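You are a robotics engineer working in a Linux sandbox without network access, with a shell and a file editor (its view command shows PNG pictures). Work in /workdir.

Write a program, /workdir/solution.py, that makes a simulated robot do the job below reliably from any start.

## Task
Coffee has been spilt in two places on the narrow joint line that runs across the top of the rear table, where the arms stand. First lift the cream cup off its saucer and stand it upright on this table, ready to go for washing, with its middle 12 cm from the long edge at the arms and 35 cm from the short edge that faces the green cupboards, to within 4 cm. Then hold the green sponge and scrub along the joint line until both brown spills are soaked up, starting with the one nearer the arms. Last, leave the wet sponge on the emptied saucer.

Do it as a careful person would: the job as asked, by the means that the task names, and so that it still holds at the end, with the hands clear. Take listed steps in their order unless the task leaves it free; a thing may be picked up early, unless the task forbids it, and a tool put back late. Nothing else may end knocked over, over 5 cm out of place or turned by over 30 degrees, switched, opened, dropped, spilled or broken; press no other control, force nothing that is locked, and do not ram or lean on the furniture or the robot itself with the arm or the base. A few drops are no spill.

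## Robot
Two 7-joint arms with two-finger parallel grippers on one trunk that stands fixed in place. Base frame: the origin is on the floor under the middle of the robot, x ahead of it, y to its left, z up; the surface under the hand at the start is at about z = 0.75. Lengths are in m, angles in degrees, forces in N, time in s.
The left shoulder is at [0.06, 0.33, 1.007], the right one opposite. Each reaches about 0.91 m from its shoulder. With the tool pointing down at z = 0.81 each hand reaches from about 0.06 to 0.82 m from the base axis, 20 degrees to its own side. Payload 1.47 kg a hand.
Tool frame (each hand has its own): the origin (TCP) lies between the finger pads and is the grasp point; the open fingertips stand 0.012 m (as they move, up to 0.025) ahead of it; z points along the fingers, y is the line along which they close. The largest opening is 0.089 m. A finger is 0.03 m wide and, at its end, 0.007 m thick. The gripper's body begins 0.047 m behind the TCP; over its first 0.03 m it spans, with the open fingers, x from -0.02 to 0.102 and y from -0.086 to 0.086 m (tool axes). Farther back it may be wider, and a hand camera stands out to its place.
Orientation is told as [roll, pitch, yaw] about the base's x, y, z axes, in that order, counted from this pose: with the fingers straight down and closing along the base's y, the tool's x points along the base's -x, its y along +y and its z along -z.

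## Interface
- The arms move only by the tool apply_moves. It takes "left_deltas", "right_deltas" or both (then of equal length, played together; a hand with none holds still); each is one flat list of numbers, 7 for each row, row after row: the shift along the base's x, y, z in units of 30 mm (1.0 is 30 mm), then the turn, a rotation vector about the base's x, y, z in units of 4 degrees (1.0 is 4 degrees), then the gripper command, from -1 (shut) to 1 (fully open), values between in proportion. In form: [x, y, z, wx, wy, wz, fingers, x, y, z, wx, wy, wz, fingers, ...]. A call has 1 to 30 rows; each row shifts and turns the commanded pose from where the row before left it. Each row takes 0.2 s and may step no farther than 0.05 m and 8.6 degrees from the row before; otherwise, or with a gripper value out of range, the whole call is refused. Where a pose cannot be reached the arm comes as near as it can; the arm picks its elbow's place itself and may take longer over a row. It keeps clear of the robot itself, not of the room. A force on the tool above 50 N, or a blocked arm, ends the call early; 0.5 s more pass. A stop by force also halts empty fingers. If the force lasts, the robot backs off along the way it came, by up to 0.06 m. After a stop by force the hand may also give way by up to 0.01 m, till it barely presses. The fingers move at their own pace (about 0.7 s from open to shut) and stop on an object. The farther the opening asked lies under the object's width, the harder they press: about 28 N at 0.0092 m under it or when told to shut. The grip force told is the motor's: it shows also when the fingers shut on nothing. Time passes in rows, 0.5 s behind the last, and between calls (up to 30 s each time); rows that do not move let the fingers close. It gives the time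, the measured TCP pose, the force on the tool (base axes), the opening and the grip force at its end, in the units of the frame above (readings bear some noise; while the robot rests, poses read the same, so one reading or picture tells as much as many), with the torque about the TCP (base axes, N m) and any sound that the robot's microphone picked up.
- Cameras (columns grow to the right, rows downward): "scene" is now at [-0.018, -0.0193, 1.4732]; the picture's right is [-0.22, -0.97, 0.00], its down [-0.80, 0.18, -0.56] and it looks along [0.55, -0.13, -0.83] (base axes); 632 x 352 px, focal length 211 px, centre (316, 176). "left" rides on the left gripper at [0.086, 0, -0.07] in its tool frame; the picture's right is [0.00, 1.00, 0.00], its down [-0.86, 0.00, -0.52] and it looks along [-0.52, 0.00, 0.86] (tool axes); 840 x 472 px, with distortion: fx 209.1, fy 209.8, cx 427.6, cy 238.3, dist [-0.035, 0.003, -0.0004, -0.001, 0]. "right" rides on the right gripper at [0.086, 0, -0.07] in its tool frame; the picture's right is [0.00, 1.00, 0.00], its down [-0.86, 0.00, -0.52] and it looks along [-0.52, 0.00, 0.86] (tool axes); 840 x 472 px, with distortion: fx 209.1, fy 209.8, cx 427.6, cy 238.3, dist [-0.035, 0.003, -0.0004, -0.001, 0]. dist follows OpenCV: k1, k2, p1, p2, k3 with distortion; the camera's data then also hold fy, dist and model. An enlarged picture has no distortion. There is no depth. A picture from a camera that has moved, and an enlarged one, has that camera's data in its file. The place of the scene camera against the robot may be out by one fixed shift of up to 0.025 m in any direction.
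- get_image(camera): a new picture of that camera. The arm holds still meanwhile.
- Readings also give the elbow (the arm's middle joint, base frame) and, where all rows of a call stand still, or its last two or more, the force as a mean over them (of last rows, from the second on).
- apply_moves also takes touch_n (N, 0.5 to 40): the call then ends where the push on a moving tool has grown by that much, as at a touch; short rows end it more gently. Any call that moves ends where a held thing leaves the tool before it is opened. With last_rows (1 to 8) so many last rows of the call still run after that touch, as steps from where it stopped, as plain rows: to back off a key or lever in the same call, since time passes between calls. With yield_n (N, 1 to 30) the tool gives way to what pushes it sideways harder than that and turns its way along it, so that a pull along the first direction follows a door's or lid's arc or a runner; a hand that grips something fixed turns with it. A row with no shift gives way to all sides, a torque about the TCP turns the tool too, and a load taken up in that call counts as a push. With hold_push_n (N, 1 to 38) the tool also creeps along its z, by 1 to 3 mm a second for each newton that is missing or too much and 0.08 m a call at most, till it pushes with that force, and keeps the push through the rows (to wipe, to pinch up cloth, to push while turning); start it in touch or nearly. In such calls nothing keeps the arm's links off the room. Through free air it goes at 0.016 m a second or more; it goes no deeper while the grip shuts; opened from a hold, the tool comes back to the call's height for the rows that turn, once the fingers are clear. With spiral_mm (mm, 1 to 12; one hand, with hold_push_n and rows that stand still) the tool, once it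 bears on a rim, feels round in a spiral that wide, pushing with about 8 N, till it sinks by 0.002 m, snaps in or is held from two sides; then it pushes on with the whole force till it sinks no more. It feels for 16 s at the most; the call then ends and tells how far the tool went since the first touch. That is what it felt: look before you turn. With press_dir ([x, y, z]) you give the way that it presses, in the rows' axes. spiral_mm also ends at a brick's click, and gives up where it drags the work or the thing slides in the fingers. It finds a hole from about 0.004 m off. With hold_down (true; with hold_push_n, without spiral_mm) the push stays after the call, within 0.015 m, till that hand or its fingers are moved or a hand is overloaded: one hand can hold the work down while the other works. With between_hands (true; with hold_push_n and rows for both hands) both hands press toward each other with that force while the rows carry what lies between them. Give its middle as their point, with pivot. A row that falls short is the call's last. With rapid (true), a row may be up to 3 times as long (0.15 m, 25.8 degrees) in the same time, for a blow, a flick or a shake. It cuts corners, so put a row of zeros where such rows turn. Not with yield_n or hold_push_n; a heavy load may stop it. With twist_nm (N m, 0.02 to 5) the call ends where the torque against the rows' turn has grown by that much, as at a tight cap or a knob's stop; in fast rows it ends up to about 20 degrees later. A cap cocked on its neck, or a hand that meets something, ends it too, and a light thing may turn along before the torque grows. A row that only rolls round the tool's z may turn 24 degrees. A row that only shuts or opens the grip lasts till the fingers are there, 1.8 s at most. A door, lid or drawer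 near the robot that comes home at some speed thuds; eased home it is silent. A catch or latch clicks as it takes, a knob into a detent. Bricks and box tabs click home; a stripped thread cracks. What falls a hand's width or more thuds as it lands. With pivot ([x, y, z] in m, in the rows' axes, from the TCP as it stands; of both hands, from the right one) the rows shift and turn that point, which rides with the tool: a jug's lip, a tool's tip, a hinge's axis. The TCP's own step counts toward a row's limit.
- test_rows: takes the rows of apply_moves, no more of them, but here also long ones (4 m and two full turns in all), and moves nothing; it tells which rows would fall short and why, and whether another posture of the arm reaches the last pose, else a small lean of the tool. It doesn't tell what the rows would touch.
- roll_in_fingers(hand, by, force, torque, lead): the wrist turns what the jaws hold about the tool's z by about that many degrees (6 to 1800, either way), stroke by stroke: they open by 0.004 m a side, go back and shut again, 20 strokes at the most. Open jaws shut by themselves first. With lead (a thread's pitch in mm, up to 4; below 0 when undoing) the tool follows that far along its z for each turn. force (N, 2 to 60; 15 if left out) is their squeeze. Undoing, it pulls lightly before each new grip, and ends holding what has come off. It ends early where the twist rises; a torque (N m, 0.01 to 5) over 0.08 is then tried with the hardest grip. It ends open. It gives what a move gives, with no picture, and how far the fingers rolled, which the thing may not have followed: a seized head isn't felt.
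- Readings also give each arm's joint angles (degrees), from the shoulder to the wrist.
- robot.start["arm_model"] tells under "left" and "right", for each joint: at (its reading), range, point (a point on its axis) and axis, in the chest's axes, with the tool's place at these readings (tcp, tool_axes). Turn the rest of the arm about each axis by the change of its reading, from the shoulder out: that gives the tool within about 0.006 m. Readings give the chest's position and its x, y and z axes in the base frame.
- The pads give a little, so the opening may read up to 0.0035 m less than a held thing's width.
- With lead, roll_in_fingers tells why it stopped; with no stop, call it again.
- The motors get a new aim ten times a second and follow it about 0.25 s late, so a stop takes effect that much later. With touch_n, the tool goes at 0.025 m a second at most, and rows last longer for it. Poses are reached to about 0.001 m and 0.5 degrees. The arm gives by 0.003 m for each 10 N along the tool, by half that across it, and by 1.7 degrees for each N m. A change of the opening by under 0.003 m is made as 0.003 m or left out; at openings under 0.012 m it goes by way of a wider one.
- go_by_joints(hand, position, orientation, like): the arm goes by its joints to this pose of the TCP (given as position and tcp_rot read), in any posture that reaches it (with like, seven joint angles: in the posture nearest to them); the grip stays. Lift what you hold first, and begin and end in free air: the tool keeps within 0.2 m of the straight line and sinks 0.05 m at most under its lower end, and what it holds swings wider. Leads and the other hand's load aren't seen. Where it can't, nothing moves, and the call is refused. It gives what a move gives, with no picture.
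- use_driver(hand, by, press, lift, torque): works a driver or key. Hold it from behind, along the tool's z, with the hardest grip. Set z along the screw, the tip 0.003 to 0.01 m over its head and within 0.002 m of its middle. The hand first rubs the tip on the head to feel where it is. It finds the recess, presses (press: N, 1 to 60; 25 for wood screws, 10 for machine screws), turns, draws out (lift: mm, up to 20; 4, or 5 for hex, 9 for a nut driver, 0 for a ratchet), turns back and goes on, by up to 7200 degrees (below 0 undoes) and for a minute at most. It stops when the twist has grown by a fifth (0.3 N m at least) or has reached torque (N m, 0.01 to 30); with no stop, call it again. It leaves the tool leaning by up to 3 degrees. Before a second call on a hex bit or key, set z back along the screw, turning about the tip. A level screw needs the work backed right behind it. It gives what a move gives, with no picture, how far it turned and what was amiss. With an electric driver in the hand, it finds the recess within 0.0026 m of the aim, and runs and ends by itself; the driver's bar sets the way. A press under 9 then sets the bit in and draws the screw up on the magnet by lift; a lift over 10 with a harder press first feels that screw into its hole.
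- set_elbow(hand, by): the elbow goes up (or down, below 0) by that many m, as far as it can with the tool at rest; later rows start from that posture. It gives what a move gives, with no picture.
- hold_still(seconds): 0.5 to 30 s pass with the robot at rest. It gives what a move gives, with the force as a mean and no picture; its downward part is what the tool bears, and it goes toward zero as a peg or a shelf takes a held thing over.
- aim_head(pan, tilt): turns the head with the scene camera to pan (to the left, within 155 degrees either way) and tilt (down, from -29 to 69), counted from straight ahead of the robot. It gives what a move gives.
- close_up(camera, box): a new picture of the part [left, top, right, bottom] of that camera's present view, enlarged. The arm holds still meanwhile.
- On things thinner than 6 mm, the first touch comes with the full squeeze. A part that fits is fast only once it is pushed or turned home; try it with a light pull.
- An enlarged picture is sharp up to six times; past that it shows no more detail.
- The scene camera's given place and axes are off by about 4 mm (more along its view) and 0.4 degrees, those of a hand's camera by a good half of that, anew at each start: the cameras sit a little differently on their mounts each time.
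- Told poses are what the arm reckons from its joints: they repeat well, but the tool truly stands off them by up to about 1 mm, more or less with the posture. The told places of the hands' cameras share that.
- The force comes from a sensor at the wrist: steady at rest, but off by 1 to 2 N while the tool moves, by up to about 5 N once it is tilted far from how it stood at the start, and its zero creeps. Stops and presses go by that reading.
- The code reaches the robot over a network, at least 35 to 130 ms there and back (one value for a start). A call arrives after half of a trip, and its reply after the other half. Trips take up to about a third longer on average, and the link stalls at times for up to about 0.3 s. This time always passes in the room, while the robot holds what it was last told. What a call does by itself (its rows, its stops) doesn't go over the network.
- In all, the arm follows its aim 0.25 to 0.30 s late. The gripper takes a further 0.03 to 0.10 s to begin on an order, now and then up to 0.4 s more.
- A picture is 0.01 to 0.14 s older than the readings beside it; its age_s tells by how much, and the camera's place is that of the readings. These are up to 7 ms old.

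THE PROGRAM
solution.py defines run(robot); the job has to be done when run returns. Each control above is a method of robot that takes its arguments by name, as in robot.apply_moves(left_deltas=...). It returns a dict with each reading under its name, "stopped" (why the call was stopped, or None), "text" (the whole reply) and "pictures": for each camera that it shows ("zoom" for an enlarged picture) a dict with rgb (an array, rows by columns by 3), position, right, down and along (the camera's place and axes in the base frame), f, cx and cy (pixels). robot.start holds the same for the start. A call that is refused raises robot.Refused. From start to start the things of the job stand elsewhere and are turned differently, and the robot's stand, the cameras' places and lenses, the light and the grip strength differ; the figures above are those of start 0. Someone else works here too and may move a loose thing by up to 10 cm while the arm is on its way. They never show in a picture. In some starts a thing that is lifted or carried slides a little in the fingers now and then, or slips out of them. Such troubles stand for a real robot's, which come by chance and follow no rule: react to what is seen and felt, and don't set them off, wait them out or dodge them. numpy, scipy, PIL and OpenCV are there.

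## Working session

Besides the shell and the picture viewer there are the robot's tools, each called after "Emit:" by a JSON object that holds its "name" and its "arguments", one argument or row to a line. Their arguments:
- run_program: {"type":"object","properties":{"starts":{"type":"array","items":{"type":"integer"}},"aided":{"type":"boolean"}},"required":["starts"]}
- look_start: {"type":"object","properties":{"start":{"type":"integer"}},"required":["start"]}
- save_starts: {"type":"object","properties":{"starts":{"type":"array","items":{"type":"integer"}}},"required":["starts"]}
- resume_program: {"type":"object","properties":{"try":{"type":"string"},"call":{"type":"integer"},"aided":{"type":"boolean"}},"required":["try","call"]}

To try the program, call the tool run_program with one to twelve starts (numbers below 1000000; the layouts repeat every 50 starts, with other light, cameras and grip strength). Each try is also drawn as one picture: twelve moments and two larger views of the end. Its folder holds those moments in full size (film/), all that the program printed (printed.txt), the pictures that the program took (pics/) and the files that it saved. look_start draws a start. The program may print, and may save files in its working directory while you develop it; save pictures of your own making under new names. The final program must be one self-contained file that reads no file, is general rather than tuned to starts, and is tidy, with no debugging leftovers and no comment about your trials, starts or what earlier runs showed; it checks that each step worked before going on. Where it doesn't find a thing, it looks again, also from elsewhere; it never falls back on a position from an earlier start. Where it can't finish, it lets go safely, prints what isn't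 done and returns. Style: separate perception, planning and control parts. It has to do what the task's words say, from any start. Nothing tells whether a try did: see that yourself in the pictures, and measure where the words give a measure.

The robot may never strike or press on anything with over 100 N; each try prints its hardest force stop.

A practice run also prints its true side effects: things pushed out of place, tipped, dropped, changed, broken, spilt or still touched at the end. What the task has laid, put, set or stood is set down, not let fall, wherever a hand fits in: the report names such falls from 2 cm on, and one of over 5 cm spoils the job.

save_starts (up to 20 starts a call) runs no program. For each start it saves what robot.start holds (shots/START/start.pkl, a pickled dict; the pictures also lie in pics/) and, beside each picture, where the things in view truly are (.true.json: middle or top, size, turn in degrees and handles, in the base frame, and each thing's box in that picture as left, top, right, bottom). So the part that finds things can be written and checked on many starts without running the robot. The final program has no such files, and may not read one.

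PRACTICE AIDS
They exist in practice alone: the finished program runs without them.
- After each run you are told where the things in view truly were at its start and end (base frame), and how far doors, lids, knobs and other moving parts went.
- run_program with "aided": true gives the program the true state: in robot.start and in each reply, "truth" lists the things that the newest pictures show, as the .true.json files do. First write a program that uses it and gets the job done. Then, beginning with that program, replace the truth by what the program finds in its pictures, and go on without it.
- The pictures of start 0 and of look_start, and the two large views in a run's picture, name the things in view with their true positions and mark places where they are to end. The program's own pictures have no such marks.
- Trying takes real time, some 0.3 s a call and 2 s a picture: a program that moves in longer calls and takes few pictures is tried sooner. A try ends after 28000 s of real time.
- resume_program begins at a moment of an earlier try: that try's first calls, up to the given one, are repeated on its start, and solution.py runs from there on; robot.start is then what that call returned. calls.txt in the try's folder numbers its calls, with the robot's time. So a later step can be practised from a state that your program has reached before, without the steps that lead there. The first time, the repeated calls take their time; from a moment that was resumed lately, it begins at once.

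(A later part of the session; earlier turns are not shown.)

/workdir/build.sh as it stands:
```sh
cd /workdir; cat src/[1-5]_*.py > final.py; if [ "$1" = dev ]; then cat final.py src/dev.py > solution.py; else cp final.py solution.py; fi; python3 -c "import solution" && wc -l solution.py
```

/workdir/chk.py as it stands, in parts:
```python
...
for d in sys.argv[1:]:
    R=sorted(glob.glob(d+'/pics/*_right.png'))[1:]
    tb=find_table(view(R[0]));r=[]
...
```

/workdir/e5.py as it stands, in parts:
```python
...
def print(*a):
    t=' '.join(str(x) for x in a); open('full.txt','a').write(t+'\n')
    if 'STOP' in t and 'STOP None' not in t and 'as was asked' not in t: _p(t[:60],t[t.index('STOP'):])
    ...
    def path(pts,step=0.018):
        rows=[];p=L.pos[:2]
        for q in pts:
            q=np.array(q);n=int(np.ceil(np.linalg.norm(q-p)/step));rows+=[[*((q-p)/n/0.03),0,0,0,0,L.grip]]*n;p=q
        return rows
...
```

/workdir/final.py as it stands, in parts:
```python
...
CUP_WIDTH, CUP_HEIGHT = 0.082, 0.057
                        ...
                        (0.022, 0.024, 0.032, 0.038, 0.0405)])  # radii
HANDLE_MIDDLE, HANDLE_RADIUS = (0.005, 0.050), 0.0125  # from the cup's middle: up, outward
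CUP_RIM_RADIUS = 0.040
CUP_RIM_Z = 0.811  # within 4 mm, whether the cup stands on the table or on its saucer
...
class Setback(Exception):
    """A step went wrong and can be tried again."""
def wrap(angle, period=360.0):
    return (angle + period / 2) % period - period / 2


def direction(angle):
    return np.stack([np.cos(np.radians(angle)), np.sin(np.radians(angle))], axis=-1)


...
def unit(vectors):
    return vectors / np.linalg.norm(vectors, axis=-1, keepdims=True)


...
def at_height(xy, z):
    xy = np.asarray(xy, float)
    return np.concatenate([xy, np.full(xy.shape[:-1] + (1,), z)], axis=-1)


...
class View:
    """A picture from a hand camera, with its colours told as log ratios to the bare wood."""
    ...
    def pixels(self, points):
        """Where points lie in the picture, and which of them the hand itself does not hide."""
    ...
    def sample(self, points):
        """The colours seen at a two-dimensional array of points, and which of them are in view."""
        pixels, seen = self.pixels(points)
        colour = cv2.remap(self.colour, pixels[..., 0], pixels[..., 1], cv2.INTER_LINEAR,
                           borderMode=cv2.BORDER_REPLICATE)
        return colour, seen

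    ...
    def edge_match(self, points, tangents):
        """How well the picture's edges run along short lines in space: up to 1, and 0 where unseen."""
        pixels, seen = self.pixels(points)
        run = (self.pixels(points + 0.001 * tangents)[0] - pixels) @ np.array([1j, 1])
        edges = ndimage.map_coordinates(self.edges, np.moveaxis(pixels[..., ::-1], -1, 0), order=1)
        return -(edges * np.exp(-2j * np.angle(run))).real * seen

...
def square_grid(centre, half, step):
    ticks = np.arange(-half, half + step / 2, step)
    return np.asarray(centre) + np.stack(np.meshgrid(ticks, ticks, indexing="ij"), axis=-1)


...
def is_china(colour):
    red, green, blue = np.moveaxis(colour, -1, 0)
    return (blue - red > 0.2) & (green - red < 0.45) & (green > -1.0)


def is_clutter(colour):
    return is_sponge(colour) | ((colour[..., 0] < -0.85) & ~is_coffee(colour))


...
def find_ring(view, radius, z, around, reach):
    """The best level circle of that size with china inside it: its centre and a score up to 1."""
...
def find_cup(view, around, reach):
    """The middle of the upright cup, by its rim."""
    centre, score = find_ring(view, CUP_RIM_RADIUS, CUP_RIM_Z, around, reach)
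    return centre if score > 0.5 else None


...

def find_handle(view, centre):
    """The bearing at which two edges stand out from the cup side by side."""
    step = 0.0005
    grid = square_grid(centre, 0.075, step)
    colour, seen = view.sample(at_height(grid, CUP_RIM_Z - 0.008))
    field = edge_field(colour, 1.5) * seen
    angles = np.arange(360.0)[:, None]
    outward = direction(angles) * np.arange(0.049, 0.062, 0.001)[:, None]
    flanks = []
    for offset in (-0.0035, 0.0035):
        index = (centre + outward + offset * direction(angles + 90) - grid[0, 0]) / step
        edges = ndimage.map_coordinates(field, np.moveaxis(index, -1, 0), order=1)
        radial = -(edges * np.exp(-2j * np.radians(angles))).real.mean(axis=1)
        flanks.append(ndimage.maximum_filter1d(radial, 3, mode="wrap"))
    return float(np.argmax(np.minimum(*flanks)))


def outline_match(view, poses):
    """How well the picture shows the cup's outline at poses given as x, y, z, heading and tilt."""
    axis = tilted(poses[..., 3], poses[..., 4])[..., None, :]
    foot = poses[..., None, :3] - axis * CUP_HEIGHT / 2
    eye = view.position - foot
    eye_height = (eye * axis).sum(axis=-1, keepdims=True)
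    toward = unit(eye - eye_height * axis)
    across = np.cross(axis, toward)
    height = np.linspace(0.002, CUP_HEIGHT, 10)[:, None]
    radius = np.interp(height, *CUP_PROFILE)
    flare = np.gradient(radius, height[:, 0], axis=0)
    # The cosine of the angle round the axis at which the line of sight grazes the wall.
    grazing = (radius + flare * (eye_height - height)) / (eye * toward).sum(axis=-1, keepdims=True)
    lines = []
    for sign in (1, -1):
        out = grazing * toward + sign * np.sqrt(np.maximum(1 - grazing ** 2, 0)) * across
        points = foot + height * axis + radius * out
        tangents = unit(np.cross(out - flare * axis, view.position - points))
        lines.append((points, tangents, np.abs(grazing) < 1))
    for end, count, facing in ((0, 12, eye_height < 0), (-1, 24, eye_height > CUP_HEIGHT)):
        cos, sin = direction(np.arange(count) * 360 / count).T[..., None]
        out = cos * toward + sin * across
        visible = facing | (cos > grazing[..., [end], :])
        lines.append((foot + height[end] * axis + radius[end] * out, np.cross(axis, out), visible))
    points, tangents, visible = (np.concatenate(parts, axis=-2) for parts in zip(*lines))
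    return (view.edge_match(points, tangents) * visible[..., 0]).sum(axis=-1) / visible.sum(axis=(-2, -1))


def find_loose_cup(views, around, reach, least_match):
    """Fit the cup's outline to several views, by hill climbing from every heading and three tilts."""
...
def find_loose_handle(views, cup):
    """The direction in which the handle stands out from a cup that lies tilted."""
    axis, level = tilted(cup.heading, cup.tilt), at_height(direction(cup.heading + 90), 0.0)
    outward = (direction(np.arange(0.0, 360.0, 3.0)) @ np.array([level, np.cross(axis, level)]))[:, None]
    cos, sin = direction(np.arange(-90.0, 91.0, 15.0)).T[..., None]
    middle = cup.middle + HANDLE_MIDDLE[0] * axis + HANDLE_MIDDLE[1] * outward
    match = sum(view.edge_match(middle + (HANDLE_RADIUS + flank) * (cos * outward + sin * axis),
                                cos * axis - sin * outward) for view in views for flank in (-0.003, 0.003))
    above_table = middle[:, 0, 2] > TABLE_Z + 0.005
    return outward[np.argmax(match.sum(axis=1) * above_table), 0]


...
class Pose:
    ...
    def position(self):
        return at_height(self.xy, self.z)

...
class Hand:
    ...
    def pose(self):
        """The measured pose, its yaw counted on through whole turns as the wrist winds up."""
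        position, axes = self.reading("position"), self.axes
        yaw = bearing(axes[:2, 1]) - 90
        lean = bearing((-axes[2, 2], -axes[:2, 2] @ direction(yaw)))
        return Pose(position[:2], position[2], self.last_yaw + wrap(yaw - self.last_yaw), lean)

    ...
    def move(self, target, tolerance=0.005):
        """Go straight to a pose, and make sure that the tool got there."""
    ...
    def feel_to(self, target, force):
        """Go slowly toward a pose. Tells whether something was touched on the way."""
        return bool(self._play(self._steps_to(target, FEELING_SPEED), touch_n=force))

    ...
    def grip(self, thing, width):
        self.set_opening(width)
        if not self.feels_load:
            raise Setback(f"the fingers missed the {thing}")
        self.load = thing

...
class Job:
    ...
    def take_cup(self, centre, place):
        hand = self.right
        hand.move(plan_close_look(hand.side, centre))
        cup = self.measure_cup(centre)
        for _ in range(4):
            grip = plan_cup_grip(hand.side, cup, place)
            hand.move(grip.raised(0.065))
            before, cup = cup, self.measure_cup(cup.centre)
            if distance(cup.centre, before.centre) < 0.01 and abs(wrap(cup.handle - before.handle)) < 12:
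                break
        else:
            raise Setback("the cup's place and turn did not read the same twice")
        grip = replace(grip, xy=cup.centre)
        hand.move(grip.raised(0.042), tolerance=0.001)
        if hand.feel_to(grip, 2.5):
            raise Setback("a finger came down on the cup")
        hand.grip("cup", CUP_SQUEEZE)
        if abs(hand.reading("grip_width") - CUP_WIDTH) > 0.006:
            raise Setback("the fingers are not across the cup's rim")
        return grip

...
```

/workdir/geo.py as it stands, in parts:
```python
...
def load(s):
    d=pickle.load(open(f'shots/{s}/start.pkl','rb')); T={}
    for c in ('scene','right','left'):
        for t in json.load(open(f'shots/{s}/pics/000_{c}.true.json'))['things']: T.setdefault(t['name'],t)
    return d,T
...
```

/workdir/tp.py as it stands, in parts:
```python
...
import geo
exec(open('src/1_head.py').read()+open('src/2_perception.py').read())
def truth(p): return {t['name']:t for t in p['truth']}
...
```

```bash
cd /workdir && ls runs/026_start35/pics/*.png | sed 's/.*\///; s/_right.png/r/; s/_left.png/l/' | tr '\n' ' '; cat > v35.py <<'EOF'
import sys,glob,json
from final import *
def view(f):
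    p=json.load(open(f[:-4]+'.json'));p['rgb']=cv2.imread(f)[...,::-1];return View(p,False)
F=sorted(glob.glob('runs/026_start35/pics/*_right.png'))
ims=[]
true=np.array([0.574,-0.095])-0.0125*direction(-111)
for f in F:
    n=int(f.split('/')[-1][:3])
    v=view(f)
    if n<95 or v.position[2]>0.975: continue
    c,s=find_ring(v,CUP_RIM_RADIUS,CUP_RIM_Z,true,0.14);h=find_handle(v,c)
    print(n,v.position.round(3),((c-true)*1000).round(0),round(s,2),wrap(h))
    ims.append((n,v,c,h))
import pickle
out=[]
for n,v,c,h in ims[:8]:
    g=square_grid(true,0.1,0.0007)[::-1,::-1];px,seen=v.pixels(at_height(g,CUP_RIM_Z-0.008))
    im=cv2.remap(v.rgb[...,::-1].astype('u1'),px[...,0],px[...,1],cv2.INTER_LINEAR)
    im=np.ascontiguousarray(np.clip(im*1.4,0,255).astype('u1'))
    P=lambda q:(int((true[1]+0.1-q[1])/0.0007),int((true[0]+0.1-q[0])/0.0007))
    cv2.line(im,P(c+0.066*direction(h)),P(c+0.08*direction(h)),(0,0,255),2);cv2.putText(im,str(n),(3,15),0,0.5,(0,255,255),1);out.append(im)
cv2.imwrite('pics/c.png',np.vstack([np.hstack(out[:4]),np.hstack(out[4:8])]))
EOF
python3 v35.py
```

```text
000l 000r 000_scene.png 007r 009r 013l 016r 017r 020r 023r 039r 041r 043r 046r 048r 050r 052r 075r 078r 080r 083r 085r 087r 089r 094r 095r 097r 100r 102r 104r 106r 114r 116r 119r 122r 124r 126r 128r 133r 134r 136r 138r 141r 143r 145r 153r 155r 157r 160r 162r 164r 166r 171r 172r 174r 176r 178r 188r 190r 193r 195r 197r 199r 201r 206r 207r 209r 211r 213r 216r 218r 225r 227r 229r 232r 234r 236r 238r 243r 244r 246r 248r 250r 252r 100 [ 0.554 -0.003  0.931] [-3.  4.] 0.77 -69.0
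102 [ 0.609 -0.     0.932] [-1.  4.] 0.8 28.0
104 [ 0.651 -0.037  0.931] [2. 2.] 0.82 -111.0
106 [ 0.609 -0.002  0.93 ] [-1.  4.] 0.79 -113.0
138 [ 0.555 -0.004  0.932] [-4.  4.] 0.77 -66.0
141 [ 0.62  -0.151  0.932] [ 1. -7.] 0.82 9.0
143 [ 0.663 -0.079  0.931] [ 2. -1.] 0.83 23.0
145 [ 0.659 -0.05   0.93 ] [2. 2.] 0.8 -111.0
176 [ 0.556 -0.003  0.93 ] [-3.  5.] 0.78 -112.0
178 [0.605 0.002 0.93 ] [-1.  4.] 0.79 -112.0
211 [ 0.554 -0.004  0.929] [-3.  5.] 0.77 -68.0
213 [ 0.619 -0.151  0.931] [ 1. -7.] 0.81 20.0
216 [ 0.658 -0.06   0.931] [2. 1.] 0.83 -111.0
218 [ 0.61  -0.003  0.932] [-1.  4.] 0.78 -112.0
248 [ 0.66  -0.059  0.93 ] [2. 1.] 0.81 87.0
250 [0.582 0.002 0.93 ] [-3.  5.] 0.78 -112.0
252 [0.608 0.001 0.931] [-1.  4.] 0.8 -112.0
```

View /workdir/pics/c.png

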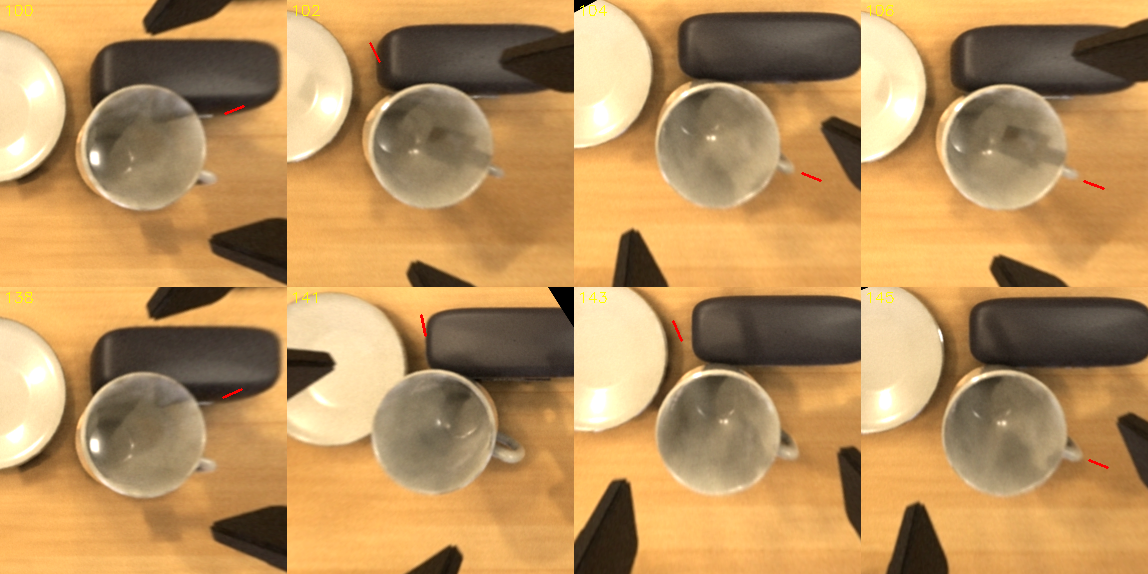

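```bash
cd /workdir && cat > v35b.py <<'EOF'
import sys,glob,json
from final import *
def view(f):
    p=json.load(open(f[:-4]+'.json'));p['rgb']=cv2.imread(f)[...,::-1];return View(p,False)
out=[];c=np.array([0.58,-0.06])
for n in (20,48,52,85):
    v=view(f'runs/026_start35/pics/{n:03d}_right.png')
    g=square_grid(c,0.16,0.001)[::-1,::-1];px,seen=v.pixels(at_height(g,0.78))
    im=cv2.remap(v.rgb[...,::-1].astype('u1'),px[...,0],px[...,1],cv2.INTER_LINEAR)
    im=np.ascontiguousarray(np.clip(im*1.3,0,255).astype('u1'));cv2.putText(im,str(n),(3,15),0,0.5,(0,255,255),1);out.append(im)
cv2.imwrite('pics/c.png',np.hstack(out))
V=[view(f'runs/026_start35/pics/{n:03d}_right.png') for n in (46,48,50,52)]
cup=find_loose_cup(V,np.array([0.58,-0.03]),0.1,0.4);print(cup,find_loose_handle(V,cup))
EOF
python3 v35b.py; sed -n '23,34p;52,75p' runs/026_start35/calls.txt | tr '\n' ';'
```

```text
LooseCup(middle=array([ 0.54750995, -0.03070513,  0.79003977]), heading=232.23830622662442, tilt=49.3920743731478) [0.13477853 0.67861304 0.7220243 ]
23 37.1 s apply_moves;24 38.5 s apply_moves;25 39.5 s apply_moves;26 42.7 s apply_moves;27 44.1 s go_by_joints;28 44.9 s apply_moves;29 46.8 s go_by_joints;30 48.8 s apply_moves;31 48.8 s get_image;32 50.7 s apply_moves;33 50.8 s get_image;34 52.9 s apply_moves;52 93.8 s apply_moves;53 96.1 s apply_moves;54 98.1 s apply_moves;55 99.0 s apply_moves;56 102.0 s apply_moves;57 103.3 s go_by_joints;58 104.1 s apply_moves;59 104.9 s go_by_joints;60 106.9 s apply_moves;61 106.9 s get_image;62 108.8 s apply_moves;63 108.8 s get_image;64 110.9 s apply_moves;65 111.0 s get_image;66 119.6 s apply_moves;67 119.6 s get_image;68 121.4 s apply_moves;69 121.4 s get_image;70 122.9 s apply_moves;71 123.0 s get_image;72 124.7 s apply_moves;73 124.7 s get_image;74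 137.4 s apply_moves;75 138.3 s go_by_joints;
```

View /workdir/pics/c.png

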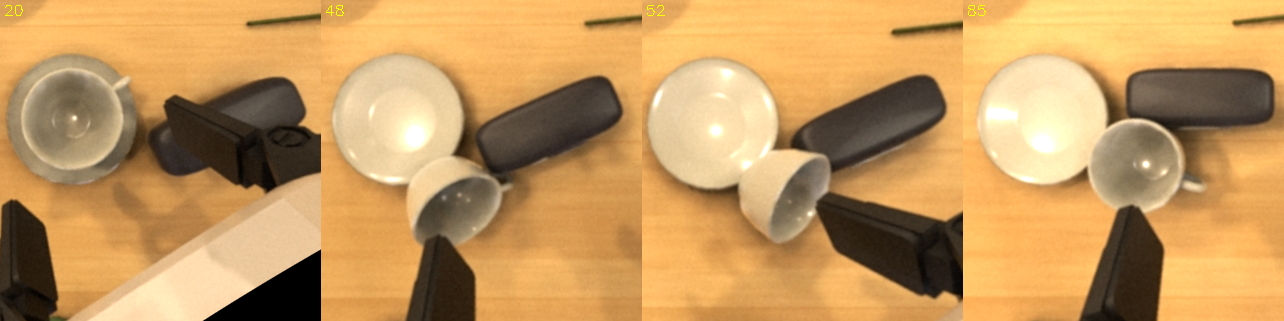

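```bash
cd /workdir && cat > hd.py <<'EOF'
import sys,glob,json,pickle,os
from final import *
def load():
    if os.path.exists('/tmp/hd.pkl'): return pickle.load(open('/tmp/hd.pkl','rb'))
    D=[]
    def add(name,v,around,true):
        c=find_cup(v,around,0.03)
        if c is None: return
        g=square_grid(c,0.075,0.0005);col,seen=v.sample(at_height(g,CUP_RIM_Z-0.008));D.append((name,col,seen,true))
    for f in sorted(glob.glob('runs/0*/log.pkl')):
        if int(f[5:8])<9: continue
        for p in pickle.load(open(f,'rb')):
            if 'measure_cup' in p['tag'] and p['truth']:
                t=[t for t in p['truth'] if t['name']=='coffee cup']
                if not t: continue
                t=t[0];p['rgb']=cv2.imdecode(p['jpg'],1);turn=t.get('turn',t.get('yaw',t.get('turned')))
                if turn is None: print(t);raise SystemExit
                add(f[5:-8]+'/'+p['tag'][:2],View(p,False),np.array(t['centre'][:2]),turn)
    for f in sorted(glob.glob('runs/026_start35/pics/*_right.png')):
        n=int(f.split('/')[-1][:3]);p=json.load(open(f[:-4]+'.json'));p['rgb']=cv2.imread(f)[...,::-1];v=View(p,False)
        if n>=95 and v.position[2]<0.99: add('35/%d'%n,v,np.array([0.579,-0.083]),-111)
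    pickle.dump(D,open('/tmp/hd.pkl','wb'));return D
def score(col,seen,win,blur=1.5,off=0.0035):
    step=0.0005
    sm=cv2.GaussianBlur(col,(0,0),blur);sl=np.gradient(sm,axis=0)+1j*np.gradient(sm,axis=1);f=(sl**2).sum(-1)
    field=f/(ndimage.maximum_filter(np.abs(f),win)+(0.03/blur)**2)*seen
    angles=np.arange(360.0)[:,None];outward=direction(angles)*np.arange(0.049,0.062,0.001)[:,None];fl=[]
    for o in(-off,off):
        idx=(outward+o*direction(angles+90)+0.075)/step
        e=ndimage.map_coordinates(field,np.moveaxis(idx,-1,0),order=1)
        fl.append(ndimage.maximum_filter1d(-(e*np.exp(-2j*np.radians(angles))).real.mean(1),3,mode='wrap'))
    return np.minimum(*fl)
if __name__=='__main__':
    D=load();print(len(D));A=np.arange(360)
    for win in (1,5,7,9,11,15):
        R=[]
        for name,col,seen,true in D:
            s=score(col,seen,win);d=np.abs(wrap(A-true));R.append((s[d<8].max(),s[d>15].max()))
        R=np.array(R);m=R[:,0]-R[:,1];k=np.array([d[0].startswith('35/') for d in D])
        print(win,'wrong',(m[~k]<0).sum(),(m[k]<0).sum(),'of',(~k).sum(),k.sum(),'margins',np.percentile(m[~k],[0,2,10,50]).round(2),np.percentile(m[k],[0,10,50]).round(2),[D[i][0] for i in np.argsort(m)[:4]])
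EOF
python3 hd.py
```

```text
190
1 wrong 12 16 of 168 22 margins [-0.41 -0.3   0.15  0.8 ] [-0.34 -0.22 -0.09] ['011_start9/30', '011_start9/25', '011_start9/9_', '35/138']
5 wrong 12 14 of 168 22 margins [-0.26 -0.17  0.17  0.55] [-0.21 -0.18 -0.  ] ['011_start8/7_', '011_start9/30', '35/138', '35/143']
7 wrong 12 12 of 168 22 margins [-0.29 -0.14  0.14  0.52] [-0.24 -0.17 -0.02] ['011_start8/7_', '35/138', '35/143', '011_start9/30']
9 wrong 11 10 of 168 22 margins [-0.32 -0.12  0.15  0.5 ] [-0.25 -0.18  0.03] ['011_start8/7_', '35/138', '35/143', '011_start9/30']
11 wrong 11 10 of 168 22 margins [-0.34 -0.12  0.17  0.47] [-0.25 -0.19  0.01] ['011_start8/7_', '35/138', '35/143', '35/248']
15 wrong 12 11 of 168 22 margins [-0.22 -0.14  0.17  0.44] [-0.27 -0.17  0.01] ['35/143', '011_start8/7_', '35/248', '011_start4/9_']
```

```bash
cd /workdir && cat > hd.py <<'EOF'
import sys,glob,json,pickle,os
from final import *
def load():
    D=[]
    def add(name,p,around,true):
        v=View(p,False);c=find_cup(v,around,0.03)
        if c is not None: D.append((name,v,c,true))
    for f in sorted(glob.glob('runs/0*/log.pkl')):
        if int(f[5:8])<9: continue
        for p in pickle.load(open(f,'rb')):
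            if 'measure_cup' in p['tag'] and p['truth']:
                t=[t for t in p['truth'] if t['name']=='coffee cup']
                if not t or t[0]['tilt']>5: continue
                t=t[0];p['rgb']=cv2.imdecode(p['jpg'],1);turn=t.get('turn',t.get('yaw',t.get('turned')))
                add(f[5:-8]+'/'+p['tag'][:2],p,np.array(t['centre'][:2]),turn)
    for f in sorted(glob.glob('runs/026_start35/pics/*_right.png')):
        n=int(f.split('/')[-1][:3]);p=json.load(open(f[:-4]+'.json'));p['rgb']=cv2.imread(f)[...,::-1]
        if n>=95 and p['position'][2]<0.99: add('35/%d'%n,p,np.array([0.579,-0.083]),-111)
    return D
A=np.arange(0,360,2.)
def tube(v,c,lo=-30,hi=90,w=0.003,up=0.005,out=0.050,R=0.0125):
    axis=np.array([0,0,1.]);outward=at_height(direction(A),0)[:,None]
    cos,sin=direction(np.arange(lo,hi+1,10.)).T[..., None]
    P=at_height(c,CUP_RIM_Z-CUP_HEIGHT/2)+up*axis+out*outward+R*(cos*outward+sin*axis);T=cos*axis-sin*outward
    N=unit(np.cross(T,v.position-P))
    e=[ndimage.maximum_filter1d(v.edge_match(P+s*w*N,T).mean(1),3,mode='wrap') for s in(1,-1)]
    col,seen=v.sample(P);mid=v.edge_match(P,T).mean(1)
    r,g,b=np.moveaxis(col,-1,0)
    return np.minimum(*e),mid,(is_china(col)&seen).mean(1),((b-r>0.3)&(g>-0.7)&seen).mean(1)
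def report(tag,S):
    R=[]
    for (name,v,c,true),s in zip(D,S):
        d=np.abs(wrap(A-true));R.append((s[d<10].max(),s[d>16].max()))
    R=np.array(R);m=R[:,0]-R[:,1];k=np.array([d[0].startswith('35/') for d in D])
    print(tag,'wrong',(m[~k]<0).sum(),(m[k]<0).sum(),'of',(~k).sum(),k.sum(),np.percentile(m[~k],[0,2,10,50]).round(2),np.percentile(m[k],[0,10,50]).round(2),[D[i][0] for i in np.argsort(m)[:3]])
if __name__=='__main__':
    D=load()
    print('old wrong',[d[0] for d in D if abs(wrap(find_handle(d[1],d[2])-d[3]))>12 and not d[0].startswith('35/')])
    for kw in (dict(),dict(lo=0),dict(lo=20),dict(lo=0,w=0.0035),dict(lo=0,up=0.002)):
        X=[tube(d[1],d[2],**kw) for d in D];print(kw)
        report(' e',[x[0] for x in X]);report(' e*ch',[x[0]*x[2] for x in X]);report(' e*ch2',[x[0]*x[3] for x in X]);report(' (e-mid/2)*ch2',[(x[0]-0.5*np.maximum(x[1],0))*x[3] for x in X])
EOF
python3 hd.py | cut -c1-190
```

```text
old wrong ['011_start4/9_', '011_start6/9_', '011_start6/10', '011_start8/5_', '011_start8/6_', '011_start8/7_', '021_start13/16']
{}
 e wrong 10 15 of 160 22 [-0.41 -0.14  0.2   0.55] [-0.52 -0.37 -0.14] ['35/248', '35/104', '021_start13/17']
 e*ch wrong 5 4 of 160 22 [-0.32 -0.14  0.32  0.61] [-0.08 -0.05  0.14] ['011_start8/6_', '011_start4/10', '021_start13/17']
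 e*ch2 wrong 5 1 of 160 22 [-0.26 -0.14  0.24  0.62] [-0.03  0.07  0.21] ['011_start8/6_', '011_start4/10', '021_start13/17']
 (e-mid/2)*ch2 wrong 5 1 of 160 22 [-0.28 -0.04  0.29  0.57] [-0.03  0.09  0.2 ] ['011_start8/6_', '011_start4/10', '011_start8/5_']
{'lo': 0}
 e wrong 11 13 of 160 22 [-0.52 -0.18  0.22  0.55] [-0.55 -0.49 -0.02] ['35/104', '35/248', '021_start13/17']
 e*ch wrong 5 3 of 160 22 [-0.45 -0.15  0.42  0.67] [-0.1  -0.04  0.24] ['011_start8/6_', '011_start4/10', '011_start8/5_']
 e*ch2 wrong 6 0 of 160 22 [-0.42 -0.14  0.37  0.69] [0.   0.13 0.31] ['011_start8/6_', '011_start4/10', '011_start8/5_']
 (e-mid/2)*ch2 wrong 5 0 of 160 22 [-0.2  -0.02  0.36  0.62] [0.05 0.2  0.34] ['011_start8/6_', '011_start4/10', '011_start8/5_']
{'lo': 20}
 e wrong 10 7 of 160 22 [-0.38 -0.08  0.22  0.52] [-0.63 -0.28  0.11] ['35/104', '35/248', '021_start13/17']
 e*ch wrong 3 1 of 160 22 [-0.37  0.02  0.4   0.7 ] [-0.19  0.11  0.35] ['011_start8/6_', '35/104', '011_start8/5_']
 e*ch2 wrong 3 0 of 160 22 [-0.37  0.03  0.38  0.7 ] [0.05 0.25 0.49] ['011_start8/6_', '011_start8/5_', '011_start4/11']
 (e-mid/2)*ch2 wrong 2 0 of 160 22 [-0.13  0.14  0.42  0.64] [0.07 0.21 0.49] ['011_start8/6_', '011_start8/5_', '35/104']
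{'lo': 0, 'w': 0.0035}
 e wrong 10 7 of 160 22 [-0.55 -0.17  0.23  0.61] [-0.48 -0.19  0.08] ['011_start8/6_', '35/104', '011_start6/10']
 e*ch wrong 4 1 of 160 22 [-0.48 -0.09  0.41  0.69] [-0.08  0.05  0.33] ['011_start8/6_', '011_start4/10', '011_start4/9_']
 e*ch2 wrong 4 1 of 160 22 [-0.45 -0.08  0.39  0.7 ] [-0.01  0.17  0.42] ['011_start8/6_', '011_start4/10', '011_start4/9_']
 (e-mid/2)*ch2 wrong 4 0 of 160 22 [-0.23 -0.03  0.33  0.63] [0.05 0.21 0.41] ['011_start8/6_', '011_start8/5_', '011_start4/10']
{'lo': 0, 'up': 0.002}
 e wrong 6 18 of 160 22 [-0.81 -0.15  0.18  0.58] [-0.76 -0.61 -0.2 ] ['011_start8/6_', '021_start13/17', '35/216']
 e*ch wrong 6 13 of 160 22 [-0.81 -0.18  0.35  0.68] [-0.16 -0.12 -0.  ] ['011_start8/6_', '021_start13/17', '011_start4/10']
 e*ch2 wrong 5 6 of 160 22 [-0.81 -0.12  0.34  0.7 ] [-0.12 -0.05  0.03] ['011_start8/6_', '021_start13/17', '011_start4/10']
 (e-mid/2)*ch2 wrong 4 4 of 160 22 [-0.56 -0.09  0.34  0.61] [-0.05 -0.03  0.07] ['011_start8/6_', '021_start13/17', '011_start4/10']
```

```bash
cd /workdir && cat > hd2.py <<'EOF'
from hd import *
import hd
D=hd.D=load()
for kw in (dict(lo=20),dict(lo=35,hi=95),dict(lo=20,up=0.007),dict(lo=20,w=0.0035),dict(lo=20,out=0.052),dict(lo=20,hi=100,w=0.0033,up=0.006)):
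    X=[tube(d[1],d[2],**kw) for d in D]
    report(str(kw),[(x[0]-0.5*np.maximum(x[1],0))*x[3] for x in X])
out=[]
for name,v,c,true in D:
    if name in('011_start8/5_','011_start8/6_','011_start4/10','021_start13/17'):
        g=square_grid(c,0.09,0.0007)[::-1,::-1];px,seen=v.pixels(at_height(g,CUP_RIM_Z-0.008))
        im=np.ascontiguousarray(cv2.remap(v.rgb[...,::-1].astype('u1'),px[...,0],px[...,1],cv2.INTER_LINEAR)*(0.6+0.4*seen[...,None])).astype('u1')
        P=lambda q:(int((c[1]+0.09-q[1])/0.0007),int((c[0]+0.09-q[0])/0.0007))
        cv2.line(im,P(c+0.07*direction(true)),P(c+0.085*direction(true)),(0,255,0),2);cv2.putText(im,name,(3,15),0,0.5,(0,255,255),1);out.append(im)
cv2.imwrite('pics/c.png',np.hstack(out))
EOF
python3 hd2.py | cut -c1-200
```

```text
{'lo': 20} wrong 2 0 of 160 22 [-0.13  0.14  0.42  0.64] [0.07 0.21 0.49] ['011_start8/6_', '011_start8/5_', '35/104']
{'lo': 35, 'hi': 95} wrong 1 0 of 160 22 [-0.31  0.24  0.52  0.7 ] [0.04 0.22 0.45] ['011_start8/6_', '011_start8/5_', '35/138']
{'lo': 20, 'up': 0.007} wrong 1 0 of 160 22 [-0.07  0.17  0.44  0.64] [0.16 0.24 0.52] ['011_start8/5_', '011_start4/9_', '011_start4/10']
{'lo': 20, 'w': 0.0035} wrong 2 0 of 160 22 [-0.22  0.19  0.44  0.66] [0.05 0.24 0.52] ['011_start8/6_', '011_start8/5_', '35/138']
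{'lo': 20, 'out': 0.052} wrong 4 0 of 160 22 [-0.2  -0.05  0.32  0.58] [0.12 0.19 0.34] ['011_start4/9_', '011_start4/10', '011_start8/5_']
{'lo': 20, 'hi': 100, 'w': 0.0033, 'up': 0.006} wrong 1 0 of 160 22 [-0.02  0.21  0.48  0.68] [0.04 0.27 0.44] ['011_start8/5_', '011_start8/6_', '35/138']
```

View /workdir/pics/c.png

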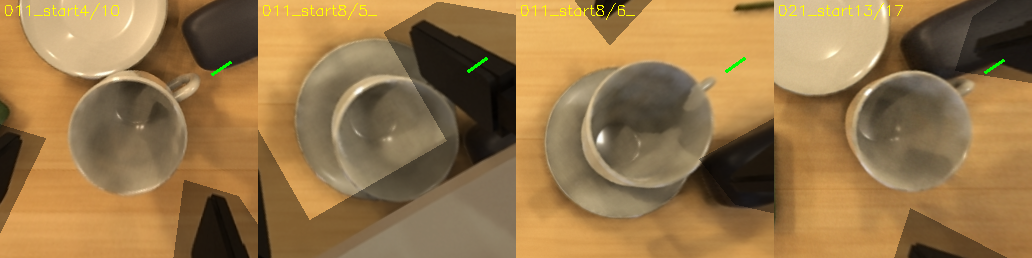

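```bash
cd /workdir && cp final.py final_v2.py && python3 - <<'EOF'
def sub(p,a,b):
    s=open(p).read();assert s.count(a)==1,(p,a,s.count(a));open(p,'w').write(s.replace(a,b))
p='src/2_perception.py';s=open(p).read()
old=s[s.index('def find_handle('):s.index('def outline_match(')]
sub(p,old,'''def find_handle(view, centre):
    """The bearing of the upright cup's handle: a thin arc of light china with an edge on either side."""
    bearings = np.arange(0.0, 360.0, 2.0)
    outward, up = at_height(direction(bearings), 0.0)[:, None], np.array([0.0, 0.0, 1.0])
    cos, sin = direction(np.arange(20.0, 101.0, 10.0)).T[..., None]
    middle = at_height(centre, CUP_RIM_Z - CUP_HEIGHT / 2) + HANDLE_MIDDLE[0] * up + HANDLE_MIDDLE[1] * outward
    arc, tangents = middle + HANDLE_RADIUS * (cos * outward + sin * up), cos * up - sin * outward
    across = HANDLE_THICKNESS / 2 * unit(np.cross(tangents, view.position - arc))
    left, spine, right = (view.edge_match(arc + side * across, tangents).mean(axis=1) for side in (-1, 0, 1))
    flanks = np.minimum(*(ndimage.maximum_filter1d(flank, 3, mode="wrap") for flank in (left, right)))
    colour, seen = view.sample(arc)
    score = (flanks - np.maximum(spine, 0) / 2) * (is_light_china(colour) & seen).mean(axis=1)
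    return float(bearings[np.argmax(score)])


''')
sub(p,'''def is_clutter(colour):''','''def is_light_china(colour):
    red, green, blue = np.moveaxis(colour, -1, 0)
    return (blue - red > 0.3) & (green > -0.7)


def is_clutter(colour):''')
sub(p,'''    match = sum(view.edge_match(middle + (HANDLE_RADIUS + flank) * (cos * outward + sin * axis),
                                cos * axis - sin * outward) for view in views for flank in (-0.003, 0.003))
''','''    radii = (HANDLE_RADIUS - HANDLE_THICKNESS / 2, HANDLE_RADIUS + HANDLE_THICKNESS / 2)
    match = sum(view.edge_match(middle + radius * (cos * outward + sin * axis), cos * axis - sin * outward)
                for view in views for radius in radii)
''')
sub(p,'''    middle = at_height(centre, CUP_RIM_Z - CUP_HEIGHT / 2) + HANDLE_MIDDLE[0] * up + HANDLE_MIDDLE[1] * outward
''','''    middle = at_height(centre, CUP_RIM_Z - CUP_HEIGHT / 2 + HANDLE_MIDDLE[0]) + HANDLE_MIDDLE[1] * outward
''')
sub('src/1_head.py','''HANDLE_MIDDLE, HANDLE_RADIUS = (0.005, 0.050), 0.0125  # from the cup's middle: up, outward
''','''HANDLE_MIDDLE = (0.006, 0.050)  # from the cup's middle: up, outward
HANDLE_RADIUS, HANDLE_THICKNESS = 0.0125, 0.0065
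''')
sub('src/5_job.py','''        if hand.feel_to(grip, 2.5):
            raise Setback("a finger came down on the cup")
''','''        if hand.feel_to(grip, 2.5):
            if hand.pose.z > grip.z + 0.011:
                raise Setback("a finger came down on the cup or on something beside it")
            hand.move(replace(grip, z=hand.pose.z + 0.003))  # a low neighbour leaves room enough
''')
EOF
cp final.py /tmp/old_final.py; sh build.sh dev; awk 'length>110{print FILENAME": "FNR": "length}' final.py
cat > hd3.py <<'EOF'
from hd import *
D=load()
e=np.array([wrap(find_handle(d[1],d[2])-d[3]) for d in D]);print(len(e),[(d[0],x) for d,x in zip(D,e) if abs(x)>8],np.percentile(np.abs(e),[50,90,98]))
# loose handle: old against new
import importlib.util
sp=importlib.util.spec_from_file_location('old','/tmp/old_final.py');old=importlib.util.module_from_spec(sp);sys.modules['old']=old;sp.loader.exec_module(old)
for f in sorted(glob.glob('runs/018_*/log.pkl')):
    L=[p for p in pickle.load(open(f,'rb')) if 'see_to_fallen' in p['tag']]
    for i in range(0,len(L)-6,7):
        P=L[i+3:i+7];t=[t for t in P[0]['truth'] if t['name']=='coffee cup'][0]
        if t['tilt']<15: continue
        V=[View(dict(p,rgb=cv2.imdecode(p['jpg'],1)),False) for p in P];c=find_loose_cup(V,np.array(t['centre'][:2]),0.08,0.5)
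        print(f[5:-8],i,round(float(np.degrees(np.arccos(np.clip(find_loose_handle(V,c)@old.find_loose_handle(V,c),-1,1))))),end='; ')
EOF
python3 hd3.py
```

```text
1181 solution.py
182 [('011_start8/5_', np.float64(-155.0))] [1. 3. 5.]
018_start11 0 0; 018_start2 0 3; 018_start2 7 0; 018_start3 0 3; 018_start4 0 0; 018_start8 0 0; 
```

Emit:
{"name": "resume_program", "arguments": {
  "try": "runs/026_start35",
  "call": 75,
  "aided": true
}}

```text
start 35: the program ran to its end; ended at 275 s after 79 calls; force stops 0; side effects: none; picture: runs/027_start35/film.png
truly, at the start (base frame, m): coffee cup middle [0.629, 0.017, 0.783], turned -55.0 degrees; rear table top [0.557, 0.25, 0.75], turned 90.0 degrees; sponge middle [0.362, 0.013, 0.766]; saucer middle [0.622, 0.027, 0.76], turned 90.0 degrees; glasses case lid middle [0.614, -0.128, 0.779], turned to -0.0 degrees (shut 0.0, open 95.0); glasses case middle [0.614, -0.128, 0.759], turned 114.0 degrees
truly, at the end (base frame, m): coffee cup middle [0.302, -0.136, 0.778], turned -111.0 degrees; rear table top [0.557, 0.25, 0.75], turned 90.0 degrees; sponge middle [0.624, 0.026, 0.778]; saucer middle [0.622, 0.027, 0.76], turned 90.0 degrees; plastic wrapping film middle [0.458, 0.63, 0.754], its own corners [[0.619, 0.576, 0.758], [0.542, 0.78, 0.754], [0.304, 0.674, 0.762], [0.375, 0.521, 0.782]], 90% lying open
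truly, parts that move: glasses case lid turns from 0 (shut) to 95 (open) degrees: -0 at the start, -0 to -0 on the way, -0 at the end; small easel prop leg turns from 0 (shut) to 39 (open) degrees: 38.9 at the start, 38.9 to 38.9 on the way, 38.9 at the end
Done: the cup is at its place, both spills are soaked up and the sponge is on the saucer.
```

```bash
cd /workdir && sh build.sh && wc -l solution.py && grep -n -i -E "truth|open\(|pickle|imwrite|save|debug|start[0-9]" solution.py; python3 -c "import ast;ast.parse(open('solution.py').read())" && echo ok; ls runs | tail -30
```

```text
1141 solution.py
1141 solution.py
ok
022_start69
023_start67
024_start107
024_start117
024_start67
025_start20
025_start21
025_start22
025_start23
025_start24
025_start25
025_start26
025_start27
025_start28
025_start29
025_start30
025_start31
026_start32
026_start33
026_start34
026_start35
026_start36
026_start37
026_start38
026_start39
026_start40
026_start41
026_start42
026_start43
027_start35
```

```bash
cd /workdir && python3 chk.py runs/026_start* && ls -la pics/a.png pics/b.png
```

```text
-rw-r--r-- 1 agent agent 1200991 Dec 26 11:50 pics/a.png
-rw-r--r-- 1 agent agent 1597319 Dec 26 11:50 pics/b.png
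```

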